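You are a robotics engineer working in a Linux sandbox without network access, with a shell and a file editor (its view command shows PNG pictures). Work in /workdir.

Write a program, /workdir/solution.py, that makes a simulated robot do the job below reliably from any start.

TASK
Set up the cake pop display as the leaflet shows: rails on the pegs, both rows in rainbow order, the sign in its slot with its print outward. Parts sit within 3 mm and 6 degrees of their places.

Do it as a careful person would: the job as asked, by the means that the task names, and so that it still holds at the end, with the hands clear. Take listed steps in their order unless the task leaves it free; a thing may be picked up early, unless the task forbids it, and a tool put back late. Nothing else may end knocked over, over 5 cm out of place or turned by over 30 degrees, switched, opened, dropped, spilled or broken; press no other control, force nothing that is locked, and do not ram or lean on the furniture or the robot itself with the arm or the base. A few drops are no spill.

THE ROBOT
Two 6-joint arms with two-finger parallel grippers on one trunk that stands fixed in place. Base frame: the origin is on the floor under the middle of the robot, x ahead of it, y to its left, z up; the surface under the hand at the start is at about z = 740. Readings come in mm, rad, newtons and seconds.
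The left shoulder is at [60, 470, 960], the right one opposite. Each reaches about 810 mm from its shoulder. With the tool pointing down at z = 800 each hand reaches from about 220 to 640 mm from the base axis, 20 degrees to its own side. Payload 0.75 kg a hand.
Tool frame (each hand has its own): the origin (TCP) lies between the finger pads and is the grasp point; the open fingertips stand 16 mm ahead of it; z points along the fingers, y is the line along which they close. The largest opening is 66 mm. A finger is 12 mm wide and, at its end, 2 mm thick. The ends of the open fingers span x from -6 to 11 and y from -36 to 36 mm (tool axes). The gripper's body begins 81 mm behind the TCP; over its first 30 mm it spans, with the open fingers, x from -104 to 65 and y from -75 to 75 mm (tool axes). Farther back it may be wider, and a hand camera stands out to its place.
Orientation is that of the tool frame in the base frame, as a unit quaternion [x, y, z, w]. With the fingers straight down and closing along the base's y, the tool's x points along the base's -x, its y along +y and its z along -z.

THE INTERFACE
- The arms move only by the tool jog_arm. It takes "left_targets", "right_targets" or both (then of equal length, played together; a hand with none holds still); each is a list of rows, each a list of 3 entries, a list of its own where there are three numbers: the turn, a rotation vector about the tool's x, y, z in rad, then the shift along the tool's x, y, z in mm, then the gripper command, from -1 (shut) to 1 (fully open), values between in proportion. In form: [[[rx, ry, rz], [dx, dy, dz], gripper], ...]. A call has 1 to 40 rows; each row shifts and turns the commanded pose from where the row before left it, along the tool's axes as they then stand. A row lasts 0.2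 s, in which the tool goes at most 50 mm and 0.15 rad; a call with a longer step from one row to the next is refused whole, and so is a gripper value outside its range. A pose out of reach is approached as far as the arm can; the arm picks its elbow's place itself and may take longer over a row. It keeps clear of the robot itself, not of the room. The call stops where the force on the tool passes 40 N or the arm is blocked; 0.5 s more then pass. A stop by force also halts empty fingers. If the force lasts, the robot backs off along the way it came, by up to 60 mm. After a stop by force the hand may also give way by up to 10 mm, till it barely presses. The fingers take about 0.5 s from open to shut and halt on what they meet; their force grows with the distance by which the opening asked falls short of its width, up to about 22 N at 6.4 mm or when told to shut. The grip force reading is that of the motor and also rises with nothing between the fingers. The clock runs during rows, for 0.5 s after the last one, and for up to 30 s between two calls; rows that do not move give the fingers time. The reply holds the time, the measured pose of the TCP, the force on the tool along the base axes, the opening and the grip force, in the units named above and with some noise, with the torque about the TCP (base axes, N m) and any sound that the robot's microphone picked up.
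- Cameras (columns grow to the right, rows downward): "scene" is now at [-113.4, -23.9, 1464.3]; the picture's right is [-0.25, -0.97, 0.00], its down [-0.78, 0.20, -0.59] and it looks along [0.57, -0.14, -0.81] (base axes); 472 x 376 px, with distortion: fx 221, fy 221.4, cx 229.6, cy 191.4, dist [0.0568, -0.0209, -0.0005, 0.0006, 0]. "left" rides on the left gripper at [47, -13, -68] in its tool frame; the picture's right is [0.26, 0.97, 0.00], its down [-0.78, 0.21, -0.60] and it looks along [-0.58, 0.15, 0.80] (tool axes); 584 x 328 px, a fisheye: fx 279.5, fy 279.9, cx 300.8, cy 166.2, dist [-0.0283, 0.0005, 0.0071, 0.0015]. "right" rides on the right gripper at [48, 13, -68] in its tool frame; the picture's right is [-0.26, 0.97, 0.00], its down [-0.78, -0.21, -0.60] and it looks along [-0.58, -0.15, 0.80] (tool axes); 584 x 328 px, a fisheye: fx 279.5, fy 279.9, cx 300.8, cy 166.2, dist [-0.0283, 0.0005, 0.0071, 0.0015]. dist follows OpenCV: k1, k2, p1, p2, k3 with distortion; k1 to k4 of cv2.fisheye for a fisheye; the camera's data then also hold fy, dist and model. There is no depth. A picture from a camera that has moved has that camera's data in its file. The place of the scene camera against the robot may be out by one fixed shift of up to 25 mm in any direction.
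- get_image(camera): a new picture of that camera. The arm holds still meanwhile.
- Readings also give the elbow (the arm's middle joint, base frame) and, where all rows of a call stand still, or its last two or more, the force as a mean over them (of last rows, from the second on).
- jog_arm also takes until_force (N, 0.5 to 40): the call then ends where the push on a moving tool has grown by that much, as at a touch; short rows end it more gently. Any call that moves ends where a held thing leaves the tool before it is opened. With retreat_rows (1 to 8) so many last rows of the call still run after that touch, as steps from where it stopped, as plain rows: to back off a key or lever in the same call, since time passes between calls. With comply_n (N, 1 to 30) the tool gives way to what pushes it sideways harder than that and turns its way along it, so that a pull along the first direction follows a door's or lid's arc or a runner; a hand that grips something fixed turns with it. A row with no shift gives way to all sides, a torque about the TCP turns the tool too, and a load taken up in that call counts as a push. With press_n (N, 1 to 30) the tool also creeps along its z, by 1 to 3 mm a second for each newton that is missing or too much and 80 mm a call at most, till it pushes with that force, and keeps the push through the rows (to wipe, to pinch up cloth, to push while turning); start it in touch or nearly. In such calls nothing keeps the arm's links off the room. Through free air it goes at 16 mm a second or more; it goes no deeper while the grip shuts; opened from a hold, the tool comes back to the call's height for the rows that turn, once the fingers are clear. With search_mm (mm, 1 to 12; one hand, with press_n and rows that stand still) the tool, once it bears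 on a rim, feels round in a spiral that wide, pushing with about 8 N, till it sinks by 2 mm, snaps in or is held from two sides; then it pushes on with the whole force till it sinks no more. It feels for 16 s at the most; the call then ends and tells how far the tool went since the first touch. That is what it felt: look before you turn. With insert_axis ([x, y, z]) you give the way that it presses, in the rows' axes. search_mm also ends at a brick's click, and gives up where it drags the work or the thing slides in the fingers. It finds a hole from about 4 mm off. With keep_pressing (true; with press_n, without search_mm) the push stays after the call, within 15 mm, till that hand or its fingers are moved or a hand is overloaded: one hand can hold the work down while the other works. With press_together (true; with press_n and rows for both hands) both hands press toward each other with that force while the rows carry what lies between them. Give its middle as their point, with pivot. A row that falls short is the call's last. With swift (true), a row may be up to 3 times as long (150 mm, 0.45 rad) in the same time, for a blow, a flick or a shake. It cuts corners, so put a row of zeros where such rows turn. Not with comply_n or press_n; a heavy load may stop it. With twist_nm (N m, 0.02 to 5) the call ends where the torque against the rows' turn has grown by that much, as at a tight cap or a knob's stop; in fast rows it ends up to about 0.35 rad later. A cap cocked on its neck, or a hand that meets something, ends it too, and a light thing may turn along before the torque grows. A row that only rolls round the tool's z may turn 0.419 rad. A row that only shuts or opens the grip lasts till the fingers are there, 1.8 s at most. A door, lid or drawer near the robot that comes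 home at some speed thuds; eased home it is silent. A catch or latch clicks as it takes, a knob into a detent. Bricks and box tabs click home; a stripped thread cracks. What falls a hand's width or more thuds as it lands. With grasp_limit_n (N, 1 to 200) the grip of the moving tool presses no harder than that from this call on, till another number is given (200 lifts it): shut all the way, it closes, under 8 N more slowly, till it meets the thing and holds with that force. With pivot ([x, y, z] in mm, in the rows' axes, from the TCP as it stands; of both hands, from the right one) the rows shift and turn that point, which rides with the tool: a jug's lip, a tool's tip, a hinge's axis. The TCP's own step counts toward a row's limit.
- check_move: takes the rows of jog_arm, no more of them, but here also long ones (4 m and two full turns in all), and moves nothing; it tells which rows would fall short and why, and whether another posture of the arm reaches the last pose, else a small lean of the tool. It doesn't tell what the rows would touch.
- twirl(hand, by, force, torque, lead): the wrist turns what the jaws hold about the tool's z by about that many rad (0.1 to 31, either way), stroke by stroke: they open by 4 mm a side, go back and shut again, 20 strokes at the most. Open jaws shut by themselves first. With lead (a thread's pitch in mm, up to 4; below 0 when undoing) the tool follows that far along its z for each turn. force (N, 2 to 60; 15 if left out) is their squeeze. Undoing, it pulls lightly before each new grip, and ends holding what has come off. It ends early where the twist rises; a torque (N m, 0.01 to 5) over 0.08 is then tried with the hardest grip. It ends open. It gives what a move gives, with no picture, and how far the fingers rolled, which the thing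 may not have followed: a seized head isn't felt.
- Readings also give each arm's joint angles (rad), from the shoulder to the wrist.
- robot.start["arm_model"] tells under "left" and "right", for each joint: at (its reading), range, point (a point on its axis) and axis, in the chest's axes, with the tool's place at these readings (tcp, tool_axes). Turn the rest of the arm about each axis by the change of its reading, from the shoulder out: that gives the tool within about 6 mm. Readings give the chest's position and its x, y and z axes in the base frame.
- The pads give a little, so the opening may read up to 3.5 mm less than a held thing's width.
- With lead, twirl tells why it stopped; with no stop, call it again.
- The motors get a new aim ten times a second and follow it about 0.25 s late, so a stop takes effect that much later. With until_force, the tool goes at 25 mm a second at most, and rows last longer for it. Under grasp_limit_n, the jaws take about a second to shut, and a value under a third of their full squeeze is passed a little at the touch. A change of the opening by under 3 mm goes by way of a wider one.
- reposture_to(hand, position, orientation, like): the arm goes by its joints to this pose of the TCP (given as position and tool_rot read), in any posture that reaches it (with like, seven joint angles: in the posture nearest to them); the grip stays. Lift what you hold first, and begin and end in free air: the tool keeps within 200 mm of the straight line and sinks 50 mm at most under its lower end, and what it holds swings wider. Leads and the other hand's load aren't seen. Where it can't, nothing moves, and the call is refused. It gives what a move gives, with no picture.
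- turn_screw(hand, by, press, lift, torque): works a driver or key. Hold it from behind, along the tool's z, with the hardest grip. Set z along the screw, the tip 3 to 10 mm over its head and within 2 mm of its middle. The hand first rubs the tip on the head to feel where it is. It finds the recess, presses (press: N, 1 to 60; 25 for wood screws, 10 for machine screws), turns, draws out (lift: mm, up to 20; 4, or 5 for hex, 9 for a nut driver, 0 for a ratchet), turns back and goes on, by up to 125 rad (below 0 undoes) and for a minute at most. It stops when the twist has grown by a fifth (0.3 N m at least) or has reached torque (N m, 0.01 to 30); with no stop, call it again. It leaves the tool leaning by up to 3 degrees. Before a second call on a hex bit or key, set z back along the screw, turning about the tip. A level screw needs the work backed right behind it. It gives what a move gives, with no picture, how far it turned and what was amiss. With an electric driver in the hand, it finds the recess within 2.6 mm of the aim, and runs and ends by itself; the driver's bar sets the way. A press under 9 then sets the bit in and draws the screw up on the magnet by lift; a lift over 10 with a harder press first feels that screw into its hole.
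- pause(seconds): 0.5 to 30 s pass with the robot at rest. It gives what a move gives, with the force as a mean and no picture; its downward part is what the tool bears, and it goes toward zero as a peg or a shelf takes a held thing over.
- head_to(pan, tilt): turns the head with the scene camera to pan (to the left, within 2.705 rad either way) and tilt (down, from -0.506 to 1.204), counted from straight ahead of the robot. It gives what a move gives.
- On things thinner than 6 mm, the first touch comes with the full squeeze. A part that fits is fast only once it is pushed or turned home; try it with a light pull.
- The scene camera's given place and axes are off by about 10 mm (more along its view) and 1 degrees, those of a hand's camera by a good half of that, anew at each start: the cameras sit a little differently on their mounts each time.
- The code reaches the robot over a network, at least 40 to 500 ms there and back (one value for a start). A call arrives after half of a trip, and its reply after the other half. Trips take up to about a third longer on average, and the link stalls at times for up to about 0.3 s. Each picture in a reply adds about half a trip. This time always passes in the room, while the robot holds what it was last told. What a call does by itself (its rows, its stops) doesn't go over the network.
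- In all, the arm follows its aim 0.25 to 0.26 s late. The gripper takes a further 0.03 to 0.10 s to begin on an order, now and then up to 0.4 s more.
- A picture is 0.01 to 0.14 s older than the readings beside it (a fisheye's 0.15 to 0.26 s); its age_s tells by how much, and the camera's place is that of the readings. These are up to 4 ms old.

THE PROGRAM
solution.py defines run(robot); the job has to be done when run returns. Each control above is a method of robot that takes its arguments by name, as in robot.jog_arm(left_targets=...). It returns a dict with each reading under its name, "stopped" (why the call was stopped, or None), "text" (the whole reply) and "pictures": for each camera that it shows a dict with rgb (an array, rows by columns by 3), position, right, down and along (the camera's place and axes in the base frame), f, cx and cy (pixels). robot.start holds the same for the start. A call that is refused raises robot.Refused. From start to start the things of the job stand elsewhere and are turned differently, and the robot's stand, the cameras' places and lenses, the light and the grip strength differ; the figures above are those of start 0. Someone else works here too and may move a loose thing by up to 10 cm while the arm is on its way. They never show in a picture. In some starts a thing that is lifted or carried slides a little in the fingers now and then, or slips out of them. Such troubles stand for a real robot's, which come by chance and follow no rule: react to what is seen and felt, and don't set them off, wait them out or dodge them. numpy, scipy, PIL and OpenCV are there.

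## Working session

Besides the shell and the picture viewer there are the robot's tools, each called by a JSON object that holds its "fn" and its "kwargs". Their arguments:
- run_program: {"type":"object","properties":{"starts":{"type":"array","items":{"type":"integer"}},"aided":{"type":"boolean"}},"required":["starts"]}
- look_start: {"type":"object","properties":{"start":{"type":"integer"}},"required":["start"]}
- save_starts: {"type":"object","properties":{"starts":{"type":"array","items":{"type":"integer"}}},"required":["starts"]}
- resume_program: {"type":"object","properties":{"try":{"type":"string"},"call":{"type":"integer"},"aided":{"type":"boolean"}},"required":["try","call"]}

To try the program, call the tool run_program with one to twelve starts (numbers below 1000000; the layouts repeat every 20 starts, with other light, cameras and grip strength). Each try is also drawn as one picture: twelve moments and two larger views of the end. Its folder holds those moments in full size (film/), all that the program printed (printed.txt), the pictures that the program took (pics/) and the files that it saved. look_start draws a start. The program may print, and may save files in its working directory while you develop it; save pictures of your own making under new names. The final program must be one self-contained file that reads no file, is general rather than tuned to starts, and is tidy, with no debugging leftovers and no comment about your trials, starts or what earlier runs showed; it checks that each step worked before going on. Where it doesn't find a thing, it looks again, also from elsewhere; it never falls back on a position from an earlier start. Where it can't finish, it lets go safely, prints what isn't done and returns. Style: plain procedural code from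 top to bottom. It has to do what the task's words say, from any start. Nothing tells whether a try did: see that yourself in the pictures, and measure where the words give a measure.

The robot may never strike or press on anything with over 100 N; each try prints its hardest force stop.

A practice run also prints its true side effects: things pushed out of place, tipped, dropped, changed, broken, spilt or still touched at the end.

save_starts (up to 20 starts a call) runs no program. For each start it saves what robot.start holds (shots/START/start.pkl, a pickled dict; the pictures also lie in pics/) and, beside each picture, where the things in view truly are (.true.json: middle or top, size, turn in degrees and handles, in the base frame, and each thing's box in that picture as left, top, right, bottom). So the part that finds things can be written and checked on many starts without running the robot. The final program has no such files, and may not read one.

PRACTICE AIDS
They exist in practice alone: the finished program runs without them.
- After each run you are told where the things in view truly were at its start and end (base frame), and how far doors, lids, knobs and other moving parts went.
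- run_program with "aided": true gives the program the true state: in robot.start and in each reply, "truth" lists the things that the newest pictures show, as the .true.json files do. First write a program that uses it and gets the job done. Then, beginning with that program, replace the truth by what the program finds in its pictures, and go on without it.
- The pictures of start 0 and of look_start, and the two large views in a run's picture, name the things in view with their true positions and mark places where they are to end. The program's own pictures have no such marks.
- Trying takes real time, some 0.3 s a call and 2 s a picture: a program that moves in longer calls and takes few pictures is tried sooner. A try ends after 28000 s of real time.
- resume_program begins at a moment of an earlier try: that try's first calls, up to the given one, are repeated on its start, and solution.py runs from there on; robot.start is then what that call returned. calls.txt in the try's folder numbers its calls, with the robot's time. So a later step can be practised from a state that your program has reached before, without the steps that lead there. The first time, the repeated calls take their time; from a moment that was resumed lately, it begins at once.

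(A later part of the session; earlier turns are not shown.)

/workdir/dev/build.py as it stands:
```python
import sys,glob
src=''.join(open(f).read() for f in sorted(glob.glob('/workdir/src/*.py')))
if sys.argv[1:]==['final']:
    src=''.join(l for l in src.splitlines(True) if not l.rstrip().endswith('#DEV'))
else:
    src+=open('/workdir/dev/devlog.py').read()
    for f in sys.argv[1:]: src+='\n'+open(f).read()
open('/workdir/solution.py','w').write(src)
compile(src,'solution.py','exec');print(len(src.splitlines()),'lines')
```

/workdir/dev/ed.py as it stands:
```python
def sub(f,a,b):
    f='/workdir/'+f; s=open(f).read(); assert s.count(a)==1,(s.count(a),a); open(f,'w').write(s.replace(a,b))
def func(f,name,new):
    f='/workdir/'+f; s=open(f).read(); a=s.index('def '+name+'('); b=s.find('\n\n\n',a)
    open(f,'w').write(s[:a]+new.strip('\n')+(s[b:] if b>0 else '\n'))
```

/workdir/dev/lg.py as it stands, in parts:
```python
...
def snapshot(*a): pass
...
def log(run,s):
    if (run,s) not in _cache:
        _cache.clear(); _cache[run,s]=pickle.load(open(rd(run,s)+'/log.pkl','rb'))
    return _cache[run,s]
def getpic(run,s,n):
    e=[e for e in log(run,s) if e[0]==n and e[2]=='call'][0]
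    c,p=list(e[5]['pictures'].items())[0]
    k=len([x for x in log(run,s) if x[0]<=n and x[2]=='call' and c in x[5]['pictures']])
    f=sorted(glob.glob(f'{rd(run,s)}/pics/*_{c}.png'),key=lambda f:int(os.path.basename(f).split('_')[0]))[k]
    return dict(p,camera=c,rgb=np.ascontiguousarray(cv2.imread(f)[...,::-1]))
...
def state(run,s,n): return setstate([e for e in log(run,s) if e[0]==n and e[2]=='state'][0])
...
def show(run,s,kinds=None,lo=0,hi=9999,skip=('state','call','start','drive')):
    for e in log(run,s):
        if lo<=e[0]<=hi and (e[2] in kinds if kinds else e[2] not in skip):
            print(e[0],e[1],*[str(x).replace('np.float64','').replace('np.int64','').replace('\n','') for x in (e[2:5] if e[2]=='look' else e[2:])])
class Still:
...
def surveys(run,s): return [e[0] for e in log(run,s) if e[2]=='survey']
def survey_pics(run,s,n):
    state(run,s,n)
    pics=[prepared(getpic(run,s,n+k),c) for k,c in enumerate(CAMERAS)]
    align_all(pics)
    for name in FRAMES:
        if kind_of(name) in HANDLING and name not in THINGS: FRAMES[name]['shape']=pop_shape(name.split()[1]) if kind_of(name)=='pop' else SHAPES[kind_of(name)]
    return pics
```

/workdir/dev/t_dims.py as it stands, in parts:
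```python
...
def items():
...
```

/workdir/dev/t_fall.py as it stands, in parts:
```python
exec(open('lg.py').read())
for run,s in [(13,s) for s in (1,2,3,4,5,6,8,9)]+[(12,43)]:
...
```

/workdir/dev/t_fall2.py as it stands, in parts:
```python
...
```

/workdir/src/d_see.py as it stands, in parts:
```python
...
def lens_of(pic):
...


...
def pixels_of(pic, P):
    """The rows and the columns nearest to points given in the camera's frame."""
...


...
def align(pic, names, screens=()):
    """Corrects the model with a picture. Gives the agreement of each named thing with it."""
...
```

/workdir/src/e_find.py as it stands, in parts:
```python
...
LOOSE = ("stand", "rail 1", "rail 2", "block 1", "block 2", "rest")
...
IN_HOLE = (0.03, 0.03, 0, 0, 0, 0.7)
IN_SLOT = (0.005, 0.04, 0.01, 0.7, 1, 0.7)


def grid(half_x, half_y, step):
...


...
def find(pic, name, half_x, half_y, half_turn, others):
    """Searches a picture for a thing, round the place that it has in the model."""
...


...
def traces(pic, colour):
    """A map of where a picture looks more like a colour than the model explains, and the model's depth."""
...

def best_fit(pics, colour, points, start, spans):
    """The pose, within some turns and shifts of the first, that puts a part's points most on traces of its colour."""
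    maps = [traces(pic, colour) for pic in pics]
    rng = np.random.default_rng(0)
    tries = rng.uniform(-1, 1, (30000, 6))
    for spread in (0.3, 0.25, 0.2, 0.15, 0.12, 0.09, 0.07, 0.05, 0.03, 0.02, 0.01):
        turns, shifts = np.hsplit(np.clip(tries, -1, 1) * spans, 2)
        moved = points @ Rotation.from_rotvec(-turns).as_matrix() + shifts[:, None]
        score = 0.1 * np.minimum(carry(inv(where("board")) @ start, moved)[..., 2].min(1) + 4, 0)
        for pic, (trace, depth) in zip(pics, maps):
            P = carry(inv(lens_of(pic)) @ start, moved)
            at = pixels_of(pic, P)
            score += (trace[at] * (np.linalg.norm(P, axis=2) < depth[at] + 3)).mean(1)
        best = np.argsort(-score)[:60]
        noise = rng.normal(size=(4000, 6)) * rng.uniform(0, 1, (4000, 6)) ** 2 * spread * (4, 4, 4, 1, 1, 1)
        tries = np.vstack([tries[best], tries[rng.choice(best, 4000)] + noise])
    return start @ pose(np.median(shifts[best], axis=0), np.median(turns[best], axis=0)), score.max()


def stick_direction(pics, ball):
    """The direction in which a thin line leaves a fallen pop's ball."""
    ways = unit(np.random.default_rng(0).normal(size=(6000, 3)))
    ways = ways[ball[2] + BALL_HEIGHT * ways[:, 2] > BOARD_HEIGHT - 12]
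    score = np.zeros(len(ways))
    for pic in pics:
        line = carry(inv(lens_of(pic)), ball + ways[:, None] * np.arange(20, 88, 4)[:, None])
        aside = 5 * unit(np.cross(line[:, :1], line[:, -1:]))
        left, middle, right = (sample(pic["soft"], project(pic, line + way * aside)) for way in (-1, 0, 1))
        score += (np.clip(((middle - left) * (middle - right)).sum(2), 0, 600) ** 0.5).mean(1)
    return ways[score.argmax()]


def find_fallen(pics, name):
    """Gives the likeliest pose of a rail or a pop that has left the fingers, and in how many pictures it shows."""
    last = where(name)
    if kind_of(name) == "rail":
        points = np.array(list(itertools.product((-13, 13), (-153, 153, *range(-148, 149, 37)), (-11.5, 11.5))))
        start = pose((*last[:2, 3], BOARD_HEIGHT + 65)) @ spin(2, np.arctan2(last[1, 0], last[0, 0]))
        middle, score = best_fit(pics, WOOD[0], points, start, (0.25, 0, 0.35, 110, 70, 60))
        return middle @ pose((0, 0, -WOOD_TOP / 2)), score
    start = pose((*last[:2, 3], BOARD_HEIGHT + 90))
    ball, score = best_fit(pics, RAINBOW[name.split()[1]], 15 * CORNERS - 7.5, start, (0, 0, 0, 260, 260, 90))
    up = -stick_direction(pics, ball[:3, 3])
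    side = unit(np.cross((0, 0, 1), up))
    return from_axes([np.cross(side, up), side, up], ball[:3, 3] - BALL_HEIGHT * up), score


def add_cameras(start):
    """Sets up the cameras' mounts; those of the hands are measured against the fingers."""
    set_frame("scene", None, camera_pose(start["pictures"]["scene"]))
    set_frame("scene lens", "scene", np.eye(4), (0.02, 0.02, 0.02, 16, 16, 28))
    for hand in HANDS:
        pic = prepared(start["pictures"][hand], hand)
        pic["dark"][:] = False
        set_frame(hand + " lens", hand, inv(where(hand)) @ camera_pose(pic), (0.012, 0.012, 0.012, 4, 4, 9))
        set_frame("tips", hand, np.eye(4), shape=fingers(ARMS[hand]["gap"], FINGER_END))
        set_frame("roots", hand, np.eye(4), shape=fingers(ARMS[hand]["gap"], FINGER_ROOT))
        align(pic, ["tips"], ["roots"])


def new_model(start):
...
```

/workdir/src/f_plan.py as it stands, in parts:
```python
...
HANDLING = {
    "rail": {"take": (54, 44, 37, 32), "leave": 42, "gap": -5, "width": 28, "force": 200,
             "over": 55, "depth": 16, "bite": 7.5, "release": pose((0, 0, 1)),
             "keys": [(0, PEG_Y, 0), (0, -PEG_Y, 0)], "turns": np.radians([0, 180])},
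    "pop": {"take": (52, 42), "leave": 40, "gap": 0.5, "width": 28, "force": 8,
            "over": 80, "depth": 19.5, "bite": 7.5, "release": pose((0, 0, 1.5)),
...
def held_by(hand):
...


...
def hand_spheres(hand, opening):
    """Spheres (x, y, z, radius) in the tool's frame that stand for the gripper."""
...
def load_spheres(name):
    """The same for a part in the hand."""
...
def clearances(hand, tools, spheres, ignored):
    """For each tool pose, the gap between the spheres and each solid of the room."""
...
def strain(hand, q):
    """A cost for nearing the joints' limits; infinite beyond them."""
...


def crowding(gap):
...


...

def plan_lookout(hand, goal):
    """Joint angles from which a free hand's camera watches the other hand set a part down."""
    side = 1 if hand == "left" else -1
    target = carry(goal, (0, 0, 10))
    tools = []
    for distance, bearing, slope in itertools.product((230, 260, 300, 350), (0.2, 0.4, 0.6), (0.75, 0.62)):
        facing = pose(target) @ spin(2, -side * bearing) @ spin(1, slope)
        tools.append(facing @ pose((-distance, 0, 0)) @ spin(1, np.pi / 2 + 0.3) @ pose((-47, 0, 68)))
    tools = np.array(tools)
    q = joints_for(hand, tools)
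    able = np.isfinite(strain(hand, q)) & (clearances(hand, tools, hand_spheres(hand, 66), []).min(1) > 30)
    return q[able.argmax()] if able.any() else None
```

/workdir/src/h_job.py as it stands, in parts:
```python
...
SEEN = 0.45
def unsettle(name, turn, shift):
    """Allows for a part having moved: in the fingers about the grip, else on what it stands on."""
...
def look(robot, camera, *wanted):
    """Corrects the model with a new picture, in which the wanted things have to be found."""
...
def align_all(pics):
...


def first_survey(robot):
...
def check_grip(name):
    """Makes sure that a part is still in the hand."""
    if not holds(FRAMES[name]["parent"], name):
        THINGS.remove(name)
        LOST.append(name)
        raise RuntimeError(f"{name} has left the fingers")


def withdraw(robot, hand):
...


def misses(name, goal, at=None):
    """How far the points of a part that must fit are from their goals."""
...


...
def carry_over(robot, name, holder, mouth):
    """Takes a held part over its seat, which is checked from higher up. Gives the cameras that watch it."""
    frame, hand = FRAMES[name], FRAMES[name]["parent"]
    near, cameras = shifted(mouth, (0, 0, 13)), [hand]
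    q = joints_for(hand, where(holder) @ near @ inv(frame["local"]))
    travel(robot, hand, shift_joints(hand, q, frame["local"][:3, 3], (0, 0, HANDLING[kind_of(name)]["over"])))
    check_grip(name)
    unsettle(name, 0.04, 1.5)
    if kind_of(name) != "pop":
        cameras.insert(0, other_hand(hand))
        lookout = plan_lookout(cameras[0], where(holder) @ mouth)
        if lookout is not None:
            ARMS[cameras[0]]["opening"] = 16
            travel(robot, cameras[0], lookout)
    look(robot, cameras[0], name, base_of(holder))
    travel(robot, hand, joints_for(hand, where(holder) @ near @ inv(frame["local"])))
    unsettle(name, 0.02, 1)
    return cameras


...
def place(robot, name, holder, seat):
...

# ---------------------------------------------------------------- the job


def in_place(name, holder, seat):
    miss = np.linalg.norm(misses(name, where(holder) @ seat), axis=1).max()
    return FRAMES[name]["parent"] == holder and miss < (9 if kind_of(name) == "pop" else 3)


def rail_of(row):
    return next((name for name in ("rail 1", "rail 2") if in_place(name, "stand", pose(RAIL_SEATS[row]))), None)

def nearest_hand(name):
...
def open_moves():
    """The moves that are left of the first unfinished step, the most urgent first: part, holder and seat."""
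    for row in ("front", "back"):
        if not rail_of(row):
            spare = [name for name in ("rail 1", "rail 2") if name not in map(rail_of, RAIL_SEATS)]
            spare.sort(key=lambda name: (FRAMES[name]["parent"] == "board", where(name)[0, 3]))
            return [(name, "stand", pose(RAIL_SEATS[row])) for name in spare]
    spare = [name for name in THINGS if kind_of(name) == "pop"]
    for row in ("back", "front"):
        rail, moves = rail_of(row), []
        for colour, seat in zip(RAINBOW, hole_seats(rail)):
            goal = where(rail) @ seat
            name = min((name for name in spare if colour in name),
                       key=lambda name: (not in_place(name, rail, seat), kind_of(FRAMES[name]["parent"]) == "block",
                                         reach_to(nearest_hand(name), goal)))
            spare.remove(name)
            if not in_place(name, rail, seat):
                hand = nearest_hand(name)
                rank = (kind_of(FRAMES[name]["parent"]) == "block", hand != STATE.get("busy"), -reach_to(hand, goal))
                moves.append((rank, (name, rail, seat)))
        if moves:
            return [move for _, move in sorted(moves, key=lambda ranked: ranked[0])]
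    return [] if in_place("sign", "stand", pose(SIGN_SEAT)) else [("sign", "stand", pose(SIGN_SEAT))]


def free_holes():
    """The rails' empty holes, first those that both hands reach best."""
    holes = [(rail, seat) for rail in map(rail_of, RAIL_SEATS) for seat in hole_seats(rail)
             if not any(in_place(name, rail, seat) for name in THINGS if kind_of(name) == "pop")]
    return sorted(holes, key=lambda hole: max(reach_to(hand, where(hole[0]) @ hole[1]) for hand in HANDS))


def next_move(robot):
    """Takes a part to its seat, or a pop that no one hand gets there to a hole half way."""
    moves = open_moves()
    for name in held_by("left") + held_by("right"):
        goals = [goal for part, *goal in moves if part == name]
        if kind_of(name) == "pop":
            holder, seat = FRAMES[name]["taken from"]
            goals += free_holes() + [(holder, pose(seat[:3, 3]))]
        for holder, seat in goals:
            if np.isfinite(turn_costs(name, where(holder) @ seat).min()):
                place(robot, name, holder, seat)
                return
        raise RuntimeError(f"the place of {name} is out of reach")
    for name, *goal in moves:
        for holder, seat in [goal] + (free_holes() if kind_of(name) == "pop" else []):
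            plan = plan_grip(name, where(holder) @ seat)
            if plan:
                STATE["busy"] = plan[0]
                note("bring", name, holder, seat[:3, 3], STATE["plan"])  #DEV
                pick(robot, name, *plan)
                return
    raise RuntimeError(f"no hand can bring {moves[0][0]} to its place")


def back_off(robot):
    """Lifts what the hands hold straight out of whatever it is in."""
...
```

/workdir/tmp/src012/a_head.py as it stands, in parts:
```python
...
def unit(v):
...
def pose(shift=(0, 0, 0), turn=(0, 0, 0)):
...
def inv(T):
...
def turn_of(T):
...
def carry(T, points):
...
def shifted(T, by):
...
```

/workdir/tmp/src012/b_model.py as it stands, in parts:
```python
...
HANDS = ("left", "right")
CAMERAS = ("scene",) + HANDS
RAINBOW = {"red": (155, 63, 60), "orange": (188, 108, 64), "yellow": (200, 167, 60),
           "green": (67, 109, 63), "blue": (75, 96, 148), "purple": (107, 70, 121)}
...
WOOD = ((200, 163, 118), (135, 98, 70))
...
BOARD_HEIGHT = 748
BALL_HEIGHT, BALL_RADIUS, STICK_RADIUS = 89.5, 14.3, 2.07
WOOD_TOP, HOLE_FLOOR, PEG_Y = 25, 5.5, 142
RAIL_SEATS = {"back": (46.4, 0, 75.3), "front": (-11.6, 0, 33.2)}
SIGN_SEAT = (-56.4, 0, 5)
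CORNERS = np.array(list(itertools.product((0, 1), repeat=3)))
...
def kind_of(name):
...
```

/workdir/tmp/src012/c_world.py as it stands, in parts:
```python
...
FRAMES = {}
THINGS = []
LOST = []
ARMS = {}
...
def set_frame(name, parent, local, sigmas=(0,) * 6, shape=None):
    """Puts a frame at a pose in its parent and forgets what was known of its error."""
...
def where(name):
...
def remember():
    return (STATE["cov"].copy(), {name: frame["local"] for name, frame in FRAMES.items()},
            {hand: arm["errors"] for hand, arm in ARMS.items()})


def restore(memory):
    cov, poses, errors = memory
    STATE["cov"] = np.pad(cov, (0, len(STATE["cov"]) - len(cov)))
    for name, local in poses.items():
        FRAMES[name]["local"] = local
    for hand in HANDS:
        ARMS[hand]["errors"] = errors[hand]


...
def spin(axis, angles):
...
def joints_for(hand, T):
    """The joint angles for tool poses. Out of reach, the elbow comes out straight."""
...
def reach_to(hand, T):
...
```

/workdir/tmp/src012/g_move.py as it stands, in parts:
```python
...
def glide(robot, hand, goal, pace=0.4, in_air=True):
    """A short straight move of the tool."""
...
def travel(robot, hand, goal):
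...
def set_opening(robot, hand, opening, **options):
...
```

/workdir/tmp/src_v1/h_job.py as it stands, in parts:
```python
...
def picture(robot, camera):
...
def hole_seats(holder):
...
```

```bash
cd /workdir/dev; cat > e.py <<'E'
from ed import *
F='src/e_find.py'
func(F,'best_fit','''
def best_fit(pics, colour, half_length, half_width, start, spans):
    """The pose, within some turns and shifts of the first, at which a bar along y covers most traces of its colour."""
    maps = [traces(pic, colour) for pic in pics]
    along, across, _ = grid(half_length - 3, half_width - 3, 6)[::1 + 3 * (half_length > half_width)].T[..., None]
    rng = np.random.default_rng(0)
    tries = rng.uniform(-1, 1, (20000, 6))
    for spread in (0.3, 0.25, 0.2, 0.15, 0.12, 0.09, 0.07, 0.05, 0.03, 0.02, 0.01):
        turns, shifts = np.hsplit(np.clip(tries, -1, 1) * spans, 2)
        axes = Rotation.from_rotvec(turns).apply((0, 1, 0))
        lowest = carry(inv(where("board")) @ start, shifts)[:, 2] - half_length * abs(axes[:, 2])
        score = 0.1 * np.minimum(lowest - 4, 0)
        for pic, (trace, depth) in zip(pics, maps):
            T = inv(lens_of(pic)) @ start
            middle, axis = carry(T, shifts)[:, None], (axes @ T[:3, :3].T)[:, None]
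            side = np.cross(middle, axis)
            P = middle + along * axis + across * unit(side)
            at, distance = pixels_of(pic, P), np.linalg.norm(P, axis=2)
            area = np.linalg.norm(side, axis=2) * (T[:3, 3] @ T[:3, 3]) / distance ** 3
            score += (trace[at] * area * (distance < depth[at] + 10)).mean(1)
        best = np.argsort(-score)[:60]
        noise = rng.normal(size=(3000, 6)) * rng.uniform(0, 1, (3000, 6)) ** 2 * spread * (2, 2, 2, 1, 1, 1)
        tries = np.vstack([tries[best], tries[rng.choice(best, 3000)] + noise])
    return start @ pose(shifts[best[0]], turns[best[0]]), score.max()
''')
sub(F,'''        points = np.array(list(itertools.product((-13, 13), (-153, 153, *range(-148, 149, 37)), (-11.5, 11.5))))
''','')
sub(F,'WOOD[0], points, start','WOOD[0], 156, 18, start')
sub(F,'[::1 + 3 * (half_length > half_width)]','[::1 + 4 * (half_length > half_width)]')
sub(F,'15 * CORNERS - 7.5, start','12, 12, start')
E
python e.py; python t_fall.py 2>&1 | sed 's/np.float64//g' > ../tmp/o1 & python t_fall2.py; wait; cat ../tmp/o1
```

```text
0 pop yellow 1 2.53 [ 465. -223.  771.] [ 0.45 -0.76 -0.47] [ 449. -194.  789.] [435.0, -211.0, 766.0] t 3.3
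0 pop purple 2 2.85 [ 486. -164.  874.] [-0.38 -0.87  0.31] [ 500. -132.  862.] [482.0, -165.0, 838.0] t 3.2
0 pop red 1 1.61 [592. 171. 759.] [-0.14 -0.97  0.22] [598. 207. 751.] [595.0, 203.0, 749.0] t 2.4
7 pop yellow 2 3.10 [525.  -7. 916.] [-0.13 -0.98  0.13] [530.  29. 911.] [532.0, -10.0, 881.0] t 2.6
7 pop purple 2 2.88 [ 472. -140.  876.] [ 0.75 -0.17 -0.64] [ 444. -134.  900.] [475.0, -145.0, 839.0] t 2.5
10 pop yellow 2 2.80 [ 537. -153.  863.] [0.03 0.97 0.25] [ 536. -189.  853.] [536.0, -183.0, 852.0] t 2.6
10 pop purple 2 2.17 [ 384. -191.  773.] [ 0.76 -0.64 -0.12] [ 356. -167.  778.] [369.0, -158.0, 757.0] t 2.9
10 pop red 1 2.87 [531.  90. 865.] [0.56 0.53 0.64] [510.  71. 841.] [510.0, 75.0, 842.0] t 2.4
11 pop yellow 1 2.83 [540.  38. 866.] [ 0.68 -0.46 -0.57] [515.  56. 887.] [553.0, 10.0, 849.0] t 2.6
11 pop purple 2 3.45 [301. -48. 763.] [ 0.04 -0.99  0.1 ] [299. -11. 759.] [301.0, -13.0, 757.0] t 2.8
11 pop red 1 3.08 [535.  60. 915.] [ 0.68 -0.46 -0.57] [510.  78. 937.] [535.0, 65.0, 880.0] t 2.8
1 rail 2 2.55 [467. -27. 801.] [-0.   -0.   -0.01] [469. -26. 800.] [-0.02 -0.   -0.01] [(0.72), (0.7), (0.2)] [-18.33   0.59  39.18] t 4.3
2 rail 2 1.67 [334. -31. 763.] [-0.05 -0.   -0.  ] [334. -34. 762.] [-0.02 -0.03  0.01] [(0.78), (0.89), (0.94)] [-162.03    6.23    0.71] t 3.4
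3 rail 2 2.52 [475. -47. 800.] [-0.   -0.    0.03] [477. -51. 798.] [-0.01  0.01  0.03] [(0.69), (0.68), (0.42)] [-16.41   0.72  36.95] t 4.0
4 rail 2 1.84 [504. -55. 788.] [-0.02 -0.    0.03] [499. -55. 790.] [-0.01 -0.53  0.03] [(0.52), (0.13), (0.13)] [ 7.9  -5.49 31.26] t 3.3
5 rail 2 2.52 [479. -35. 811.] [0.01 0.   0.  ] [480. -36. 811.] [0.01 0.02 0.01] [(0.83), (0.75), (0.78)] [-13.32  -3.69  49.21] t 3.5
6 rail 2 2.50 [478. -36. 802.] [-0.02  0.   -0.05] [479. -36. 802.] [-0.03  0.02 -0.04] [(0.72), (0.71), (0.18)] [-20.17   0.86  40.64] t 3.5
8 rail 1 0.37 [538. -42. 832.] [-0.03 -0.    0.02] [539. -42. 835.] [-0.01 -0.01  0.01] [(0.69), (0.78), (0.48)] [48.75 -2.08 73.54] t 3.8
9 rail 2 2.49 [474. -26. 799.] [-0.01  0.   -0.01] [475. -28. 798.] [-0.01 -0.   -0.01] [(0.5), (0.73), (0.23)] [-16.14   1.46  37.07] t 3.5
43 rail 2 1.71 [303. -58. 759.] [-0.02  0.    0.04] [301. -58. 761.] [-0.01 -0.03  0.05] [(0.91), (0.91), (0.94)] [-191.45    0.19   -0.05] t 3.5
```

```bash
cd /workdir/dev; cat > t_fall.py <<'E'
exec(open('lg.py').read())
for run,s in eval(sys.argv[1]):
    pics=survey_pics(run,s,surveys(run,s)[-1])
    name=[n for n in ('rail 1','rail 2') if n not in THINGS][0]
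    d=[e[4] for e in log(run,s) if e[2]=='drop']
    set_frame(name,'board',inv(where('board'))@shifted(d[-1] if d else pose((300,-50,790)),(25,5,0)))
    T,sc=find_fallen(pics,name);THINGS.append(name);t=time.process_time()
    ray=unit((T[:3,3]-lens_of(pics[0])[:3,3])*(1,0,1));print(s)
    for roll in (0,.8):
      out=[]
      for C in [shifted(T,k*ray)@pose((0,0,12.5),(0,roll,0))@pose((0,0,-12.5)) for k in range(-18,19,6)]+[where('stand')@pose(x) for x in RAIL_SEATS.values()]*(roll==0):
        m=remember();set_frame(name,'board',inv(where('board'))@C,(.03,.1,.03,3,3,3))
        sh=align_all(pics);out.append((np.mean([x[name] for x in sh]),carry(inv(where('stand'))@where(name),(0,0,0)),turn_of(where(name))));restore(m)
      print('  ',np.array([o[0] for o in out]),*max(out,key=lambda o:o[0])[1:],'t %.1f'%(time.process_time()-t))
E
python t_fall.py "[(13,s) for s in (1,2,3,4)]" > ../tmp/o1 & python t_fall.py "[(13,s) for s in (5,6,8,9)]"; wait; cat ../tmp/o1
```

```text
5
   [0.58 0.56 0.79 0.79 0.75 0.74 0.59 0.19 0.69] [-15.67  -3.51  51.32] [0.   0.02 0.01] t 2.1
   [0.39 0.26 0.35 0.31 0.29 0.32 0.28] [-32.36  -1.95  69.21] [0.   0.8  0.01] t 4.0
6
   [0.31 0.55 0.54 0.54 0.72 0.74 0.71 0.21 0.73] [-12.23  -1.    33.33] [-0.01 -0.01 -0.02] t 2.2
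   [0.32 0.31 0.39 0.39 0.35 0.46 0.37] [-17.41  -0.51  39.62] [ 0.01  0.82 -0.05] t 4.1
8
   [0.51 0.73 0.78 0.65 0.53 0.35 0.27 0.68 0.51] [45.63 -0.32 76.39] [-0.   -0.02  0.01] t 2.2
   [0.3  0.39 0.37 0.49 0.46 0.48 0.5 ] [45.84 -2.56 56.09] [-0.01  0.8   0.01] t 4.6
9
   [0.45 0.47 0.42 0.52 0.73 0.71 0.7  0.15 0.73] [-12.3    0.43  33.49] [ 0.   -0.01  0.  ] t 2.0
   [0.28 0.3  0.34 0.39 0.36 0.37 0.37] [-23.3    2.98  46.04] [-0.    0.82 -0.01] t 3.5
1
   [0.29 0.36 0.32 0.54 0.73 0.73 0.71 0.29 0.74] [-11.99  -0.08  33.24] [ 0.   -0.02  0.01] t 2.3
   [0.33 0.32 0.28 0.31 0.35 0.28 0.39] [-13.39   0.13  36.58] [-0.01  0.82 -0.01] t 4.3
2
   [0.51 0.8  0.86 0.88 0.87 0.8  0.51 0.2  0.04] [-161.97    6.99    0.44] [-0.01 -0.03  0.02] t 2.9
   [0.44 0.52 0.47 0.55 0.47 0.42 0.38] [-169.87    7.      3.96] [-0.03  0.67  0.  ] t 5.0
3
   [0.41 0.43 0.46 0.52 0.73 0.72 0.69 0.18 0.72] [-13.33   0.35  34.17] [-0.   -0.    0.05] t 2.7
   [0.3  0.31 0.38 0.35 0.29 0.28 0.33] [-27.26   4.55  49.95] [-0.02  0.8   0.01] t 4.5
4
   [0.44 0.39 0.3  0.34 0.36 0.35 0.39 0.18 0.32] [-8.45 -3.32 42.03] [-0.02 -0.37  0.02] t 2.0
   [0.33 0.32 0.33 0.34 0.29 0.31 0.38] [11.81 -5.69 21.4 ] [-0.03  0.84  0.01] t 3.5
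```

```bash
cd /workdir/dev; cat > e.py <<'E'
from ed import *
F='src/e_find.py';H='src/h_job.py';P='src/f_plan.py'
s=open('/workdir/'+F).read(); a=s.index('def stick_direction'); b=s.index('def find_fallen'); open('/workdir/tmp/stick.py','w').write(s[a:s.index('def add_cameras')]); open('/workdir/'+F,'w').write(s[:a]+s[b:])
func(F,'find_fallen','''
def empty_holes(holders):
    taken = [where(name)[:3, 3] for name in THINGS if FRAMES[name]["parent"] in holders]
    return [(holder, seat) for holder in holders for seat in hole_seats(holder)
            if all(np.linalg.norm(foot - (where(holder) @ seat)[:3, 3]) > 15 for foot in taken)]


def find_lost_pop(pics, name):
    """Searches round a pop's last place for its ball. Gives whether it was found."""
    start = pose((*where(name)[:2, 3], BOARD_HEIGHT + 90))
    ball, score = best_fit(pics, RAINBOW[name.split()[1]], 12, 12, start, (0, 0, 0, 260, 260, 90))
    note("ball", name, ball[:3, 3].round(), round(score, 2))  #DEV
    for holder, seat in empty_holes([other for other in THINGS if kind_of(other) in ("rail", "block")]):
        if score > 1 and np.linalg.norm(carry(where(holder) @ seat, (0, 0, BALL_HEIGHT)) - ball[:3, 3]) < 16:
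            set_frame(name, holder, seat, IN_HOLE)
            return True
    return False


def find_lost_bar(pics, name):
    """Tries a rail or the sign in its seats, and a rail also where loose wood shows. Gives whether it was found."""
    if name == "sign":
        tries = [("stand", pose(SIGN_SEAT)), ("rest", pose((0, 0, HOLE_FLOOR)))]
    else:
        last = where(name)
        start = pose((*last[:2, 3], BOARD_HEIGHT + 65)) @ spin(2, np.arctan2(last[1, 0], last[0, 0]))
        middle, _ = best_fit(pics, WOOD[0], 156, 18, start, (0.25, 0, 0.35, 110, 70, 60))
        sight = unit((middle - lens_of(pics[0]))[:3, 3] * (1, 0, 1))
        holder = "stand" if middle[2, 3] > BOARD_HEIGHT + WOOD_TOP else "board"
        tries = [("stand", pose(seat)) for seat in RAIL_SEATS.values()]
        tries += [(holder, inv(where(holder)) @ shifted(middle, step * sight - (0, 0, WOOD_TOP / 2)))
                  for step in range(-18, 19, 6)]
    memory, best = remember(), (0.55, None)
    for holder, local in tries:
        set_frame(name, holder, local, FALLEN)
        share = np.mean([align(pic, THINGS + [name])[name] for pic in pics])
        apart = all(np.linalg.norm((where(other) - where(name))[:3, 3]) > 20
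                    for other in THINGS if kind_of(other) == kind_of(name))
        note("try", name, holder, FRAMES[name]["local"][:3, 3].round(), round(share, 2), apart)  #DEV
        if apart and share > best[0] + 0.03:
            best = (share, (holder, FRAMES[name]["local"]))
        restore(memory)
    if best[1]:
        set_frame(name, *best[1], FALLEN)
    return bool(best[1])
''')
sub(F,'IN_SLOT = (0.005, 0.04, 0.01, 0.7, 1, 0.7)\n','IN_SLOT = (0.005, 0.04, 0.01, 0.7, 1, 0.7)\nFALLEN = (0.03, 0.1, 0.03, 3, 3, 3)\n')
C='src/c_world.py'
sub(C,'{name: frame["local"] for name, frame in FRAMES.items()},','{name: dict(frame) for name, frame in FRAMES.items()},')
sub(C,'''    cov, poses, errors = memory''','''    cov, frames, errors = memory''')
sub(C,'''    for name, local in poses.items():
        FRAMES[name]["local"] = local
''','''    for name, frame in frames.items():
        FRAMES[name].update(frame)
''')
func(H,'survey','''
def lose(name):
    """Takes a part out of the model; only its last place is kept."""
    set_frame(name, "board", inv(where("board")) @ where(name))
    THINGS.remove(name)
    LOST.append(name)


def regain(robot, name):
    """Searches for a lost part from where the hands are, then from nearer to its last place."""
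    for nearer in (False, True):
        for hand in HANDS * nearer:
            take_lookout(robot, hand, pose((*where(name)[:2, 3], BOARD_HEIGHT + 40)), 66)
        pics = [look(robot, camera) for camera in CAMERAS]
        if find_lost_pop(pics, name) if kind_of(name) == "pop" else find_lost_bar(pics, name):
            LOST.remove(name)
            THINGS.append(name)
            align_all(pics)
            break
    note("regain", name, name in THINGS, FRAMES[name]["parent"], where(name)[:3, 3].round())  #DEV
    for hand in HANDS:
        park(robot, hand)


def survey(robot):
    """With both arms out of the way, checks every part and finds again whatever has been moved or has fallen."""
    for hand in HANDS:
        park(robot, hand)
    pic = picture(robot, "scene")
    snapshot("scene", ())  #DEV
    on_board = [name for name in LOOSE if name in THINGS and FRAMES[name]["parent"] == "board"]
    memory = remember()
    shares = align(pic, THINGS)
    moved = [name for name in on_board if shares[name] < SEEN]
    note("survey", moved, {name: round(shares[name], 2) for name in on_board})  #DEV
    restore(memory)
    for name in moved:
        find(pic, name, 128, 128, 0.6, [other for other in on_board if other not in moved])
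    views = [align(pic, THINGS)]
    parts = [name for name in THINGS if kind_of(name) in HANDLING and FRAMES[name]["parent"] not in HANDS]
    for name in parts:
        unsettle(name, 0.04 * (kind_of(name) == "pop"), 0.5)
    views += [look(robot, hand)["shares"] for hand in HANDS]
    note("views", {name: [round(shares[name], 2) for shares in views] for name in parts})  #DEV
    for name in parts:
        if np.mean([shares[name] for shares in views]) < 0.36:
            lose(name)
    note("lost", LOST)  #DEV
    for name in list(LOST):
        regain(robot, name)
''')
sub(H,'''        THINGS.remove(name)
        LOST.append(name)
        raise''','''        lose(name)
        raise''')
sub(H,'''        lookout = plan_lookout(cameras[0], where(holder) @ mouth)
        if lookout is not None:
            ARMS[cameras[0]]["opening"] = 16
            travel(robot, cameras[0], lookout)
''','''        take_lookout(robot, cameras[0], where(holder) @ mouth, 16)
        check_grip(name)
''')
open('/workdir/src/g_move.py','a').write('''

def take_lookout(robot, hand, goal, opening):
    """Points a free hand's camera at a place, if there is room for that."""
    lookout = plan_lookout(hand, goal)
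    if lookout is not None and not held_by(hand):
        ARMS[hand]["opening"] = opening
        travel(robot, hand, lookout)
''')
sub(P,'def plan_lookout(','''def plan_set_down(name):
    """The tool's pose that lays a held part on a clear spot of the board."""
    hand, turns = FRAMES[name]["parent"], HANDLING[kind_of(name)]["turns"]
    spots = np.array([pose(spot + (0, 0, 1), (0, 0, turn)) for spot in grid(120, 160, 20) for turn in turns])
    tools = where("board") @ spots @ inv(FRAMES[name]["local"])
    costs = strain(hand, joints_for(hand, tools))
    tools, costs = tools[np.argsort(costs)[:400]], np.sort(costs)[:400]
    gaps = clearances(hand, tools, np.vstack([hand_spheres(hand, 54), load_spheres(name)]), [name])
    return tools[(costs + crowding(gaps[:, 2:] / 3).sum(1)).argmin()]


def plan_lookout(''')
func(H,'free_holes','''
def free_holes():
    """The rails' empty holes, first those that both hands reach best."""
    holes = empty_holes([rail for rail in map(rail_of, RAIL_SEATS) if rail])
    return sorted(holes, key=lambda hole: max(reach_to(hand, where(hole[0]) @ hole[1]) for hand in HANDS))
''')
sub(H,'''# ---------------------------------------------------------------- the job
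''','''def set_down(robot, name):
    """Lays a held part on the board. How it comes to lie is left to the next survey."""
    hand, tool = FRAMES[name]["parent"], plan_set_down(name)
    travel(robot, hand, joints_for(hand, shifted(tool, (0, 0, 20))))
    glide(robot, hand, tool, in_air=False)
    set_opening(robot, hand, HANDLING[kind_of(name)]["take"][0])
    lose(name)
    withdraw(robot, hand)


# ---------------------------------------------------------------- the job
''')
func(H,'in_place','''
def in_place(name, holder, seat):
    """A part that is in the fingers, on something else or lost is not in place."""
    miss = np.linalg.norm(misses(name, where(holder) @ seat), axis=1).max()
    return FRAMES[name]["parent"] == holder and miss < (9 if kind_of(name) == "pop" else 3)
''')
sub(H,'''spare = [name for name in ("rail 1", "rail 2") if name not in map(rail_of, RAIL_SEATS)]''','''spare = [name for name in THINGS if kind_of(name) == "rail" and name not in map(rail_of, RAIL_SEATS)]''')
sub(H,'''            name = min((name for name in spare if colour in name),
                       key=lambda name: (not in_place(name, rail, seat), kind_of(FRAMES[name]["parent"]) == "block",
                                         reach_to(nearest_hand(name), goal)))
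            spare.remove(name)
            if not in_place(name, rail, seat):
''','''            name = min((name for name in spare if colour in name),
                       key=lambda name: (not in_place(name, rail, seat), name in LOST,
                                         kind_of(FRAMES[name]["parent"]) == "block", reach_to(nearest_hand(name), goal)))
            spare.remove(name)
            if name in THINGS and not in_place(name, rail, seat):
''')
sub(H,'''    spare = [name for name in THINGS if kind_of(name) == "pop"]''','''    spare = [name for name in THINGS + LOST if kind_of(name) == "pop"]''')
sub(H,'''    return [] if in_place("sign", "stand", pose(SIGN_SEAT)) else [("sign", "stand", pose(SIGN_SEAT))]''','''    move = ("sign", "stand", pose(SIGN_SEAT))
    return [] if "sign" in LOST or in_place(*move) else [move]''')
sub(H,'''        raise RuntimeError(f"the place of {name} is out of reach")''','''        set_down(robot, name)
        raise RuntimeError(f"the place of {name} is out of reach with this grip")''')
func(H,'run','''
def let_go(robot):
    """Puts back or lays down what the hands still hold, and takes them out of the way."""
    for hand, put_back in itertools.product(HANDS, (True, False)):
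        try:
            for name in held_by(hand):
                check_grip(name)
                holder, seat = FRAMES[name]["taken from"]
                if put_back and kind_of(name) == "pop":
                    place(robot, name, holder, pose(seat[:3, 3]))
                else:
                    set_down(robot, name)
            park(robot, hand)
        except (RuntimeError, robot.Refused) as trouble:
            print("While letting go:", trouble)


def left_undone():
    undone = []
    for row in ("back", "front"):
        rail = rail_of(row)
        if rail:
            undone += [f"the {colour} pop of the {row} row" for colour, seat in zip(RAINBOW, hole_seats(rail))
                       if not any(colour in name and in_place(name, rail, seat) for name in THINGS)]
        else:
            undone.append(f"the {row} rail with its row")
    return undone + ["the sign"] * (not in_place("sign", "stand", pose(SIGN_SEAT)))


def run(robot):
    new_model(robot.start)
    if not first_survey(robot):
        print("Not done: the whole job; the parts were not found.")
        return
    for attempt in range(10):
        try:
            if attempt:
                back_off(robot)
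                survey(robot)
            while open_moves():
                next_move(robot)
            survey(robot)
            if not open_moves():
                break
        except (RuntimeError, robot.Refused) as trouble:
            print("Looking again:", trouble)
            note("trouble", str(trouble))  #DEV
    let_go(robot)
    undone = left_undone()
    print("Not done: " + ", ".join(undone) + "." if undone else "The display is set up.")
''')
E
python e.py; cat > a.py <<'E'
exec(open('lg.py').read())
class Seq:
    def __init__(s,run,st,n): s.a=(run,st);s.n=n
    def get_image(s,camera): return {'pictures':{camera:getpic(*s.a,s.n+CAMERAS.index(camera))}}
def park(*a): pass
def take_lookout(*a): pass
def note(*a):
    if a[0]=='views': print('   low',[(k,np.array(v)) for k,v in sorted(a[1].items(),key=lambda kv:sum(kv[1]))[:3]])
    if a[0] in('regain','ball'): print('  ',*a)
for run,s in eval(sys.argv[1]):
    n=surveys(run,s)[-1];print(run,s,n)
    survey_pics(run,s,n);sh={k:v['shape'] for k,v in FRAMES.items()};state(run,s,n);LOST.clear()
    for k in sh:
        FRAMES[k]['shape']=sh[k]
        if kind_of(k) in HANDLING and k not in THINGS:
            d=[e[4] for e in log(run,s) if e[2]=='drop' and e[3]==k];LOST.append(k);set_frame(k,'board',inv(where('board'))@(d[-1] if d else pose((340,-40,800))))
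    survey(Seq(run,s,n));print('  ',left_undone()[:3])
E
python a.py "[(12,s) for s in (26,42,44,45,55,59,50,43)]" > ../tmp/o1 & python a.py "[(13,s) for s in (1,2,4,5,8,0)]+[(11,s) for s in (21,28,33)]"; wait; cat ../tmp/o1
```

```text
13 1 24
   low [('sign', array([0.7 , 0.5 , 0.69])), ('pop purple 2', array([0.88, 0.5 , 0.63])), ('pop green 2', array([0.89, 0.6 , 0.56]))]
   regain rail 2 True stand [476. -26. 781.]
   ['the back rail with its row', 'the red pop of the front row', 'the orange pop of the front row']
13 2 18
   low [('sign', array([0.74, 0.5 , 0.5 ])), ('pop orange 1', array([0.65, 0.5 , 0.67])), ('pop purple 2', array([0.84, 0.5 , 0.5 ]))]
   regain rail 2 True board [334. -33. 748.]
   ['the back rail with its row', 'the front rail with its row', 'the sign']
13 4 17
   low [('sign', array([0.74, 0.5 , 0.5 ])), ('pop purple 2', array([0.84, 0.5 , 0.46])), ('pop red 2', array([0.72, 0.71, 0.5 ]))]
   regain rail 2 False board [488. -51. 877.]
   ['the back rail with its row', 'the front rail with its row', 'the sign']
13 5 21
   low [('sign', array([0.64, 0.5 , 0.5 ])), ('pop purple 1', array([0.87, 0.5 , 0.43])), ('pop orange 2', array([0.87, 0.5 , 0.54]))]
   regain rail 2 True stand [479. -37. 798.]
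   ['the back rail with its row', 'the front rail with its row', 'the sign']
13 8 49
   low [('sign', array([0.72, 0.5 , 0.63])), ('pop yellow 1', array([0.74, 0.67, 0.58])), ('pop purple 1', array([0.86, 0.5 , 0.65]))]
   regain rail 1 True stand [534. -40. 826.]
   ['the back rail with its row', 'the red pop of the front row', 'the orange pop of the front row']
13 0 154
   low [('rail 1', array([0.59, 0.65, 0.51])), ('sign', array([0.72, 0.5 , 0.72])), ('pop green 2', array([0.88, 0.53, 0.53]))]
   ball pop red 1 [592. 171. 755.] 1.55
   ball pop red 1 [593. 170. 759.] 1.53
   regain pop red 1 False board [533.  66. 941.]
   ball pop yellow 1 [ 465. -226.  771.] 2.32
   ball pop yellow 1 [ 465. -226.  771.] 2.32
   regain pop yellow 1 False board [ 543. -252.  863.]
   ball pop purple 2 [ 485. -168.  876.] 2.74
   regain pop purple 2 True rail 2 [ 484. -167.  787.]
   ['the red pop of the back row', 'the orange pop of the back row', 'the yellow pop of the back row']
11 21 420
   low [('sign', array([0.36, 0.57, 0.55])), ('pop blue 2', array([0.85, 0.63, 0.64])), ('pop orange 2', array([0.56, 0.88, 0.82]))]
   []
11 28 393
   low [('pop orange 1', array([0.73, 0.66, 0.76])), ('sign', array([0.74, 0.74, 0.69])), ('pop yellow 1', array([0.52, 0.87, 0.86]))]
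   []
11 33 428
   low [('pop orange 1', array([0.81, 0.73, 0.51])), ('pop green 1', array([0.86, 0.68, 0.53])), ('sign', array([0.67, 0.74, 0.69]))]
   []
12 26 465
   low [('sign', array([0.36, 0.75, 0.63])), ('pop orange 2', array([0.52, 0.88, 0.77])), ('pop red 2', array([0.86, 0.76, 0.61]))]
   []
12 42 619
   low [('pop green 1', array([0.52, 0.15, 0.68])), ('sign', array([0.47, 0.73, 0.55])), ('pop orange 1', array([0.83, 0.78, 0.63]))]
   []
12 44 563
   low [('sign', array([0.44, 0.53, 0.75])), ('pop yellow 1', array([0.85, 0.51, 0.58])), ('pop orange 2', array([0.55, 0.59, 0.87]))]
   []
12 45 638
   low [('sign', array([0.45, 0.59, 0.59])), ('pop red 2', array([0.81, 0.63, 0.55])), ('pop orange 1', array([0.4 , 0.86, 0.78]))]
   []
12 55 586
   low [('pop red 1', array([0.87, 0.46, 0.61])), ('sign', array([0.69, 0.75, 0.55])), ('pop green 1', array([0.65, 0.71, 0.64]))]
   []
12 59 455
   low [('sign', array([0.47, 0.69, 0.64])), ('pop purple 2', array([0.86, 0.81, 0.31])), ('pop red 2', array([0.87, 0.72, 0.64]))]
   []
12 50 647
   low [('pop purple 2', array([0.34, 0.18, 0.28])), ('sign', array([0.7 , 0.5 , 0.49])), ('pop red 1', array([0.52, 0.87, 0.56]))]
   ball pop blue 1 [475. -97. 880.] 2.09
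   regain pop blue 1 True rail 2 [ 477. -101.  787.]
   ball pop purple 2 [ 470. -143.  877.] 2.74
   regain pop purple 2 True rail 2 [ 477. -147.  787.]
   ['the orange pop of the front row', 'the yellow pop of the front row', 'the green pop of the front row']
12 43 15
   low [('sign', array([0.6 , 0.5 , 0.71])), ('pop yellow 1', array([0.73, 0.7 , 0.5 ])), ('pop purple 2', array([0.89, 0.5 , 0.59]))]
   regain rail 2 True board [302. -58. 748.]
   ['the back rail with its row', 'the front rail with its row', 'the sign']
```

```bash
cd /workdir/dev; cp a.py t_survey.py; cat > e.py <<'E'
from ed import *
H='src/h_job.py'
sub(H,'< 0.36:','< 0.42:')
sub(H,'''            return [(name, "stand", pose(RAIL_SEATS[row])) for name in spare]''','''            return [(name, "stand", pose(RAIL_SEATS[row])) for name in spare if "rail" not in map(kind_of, LOST)]''')
E
python e.py; python build.py
```

```text
1749 lines
```

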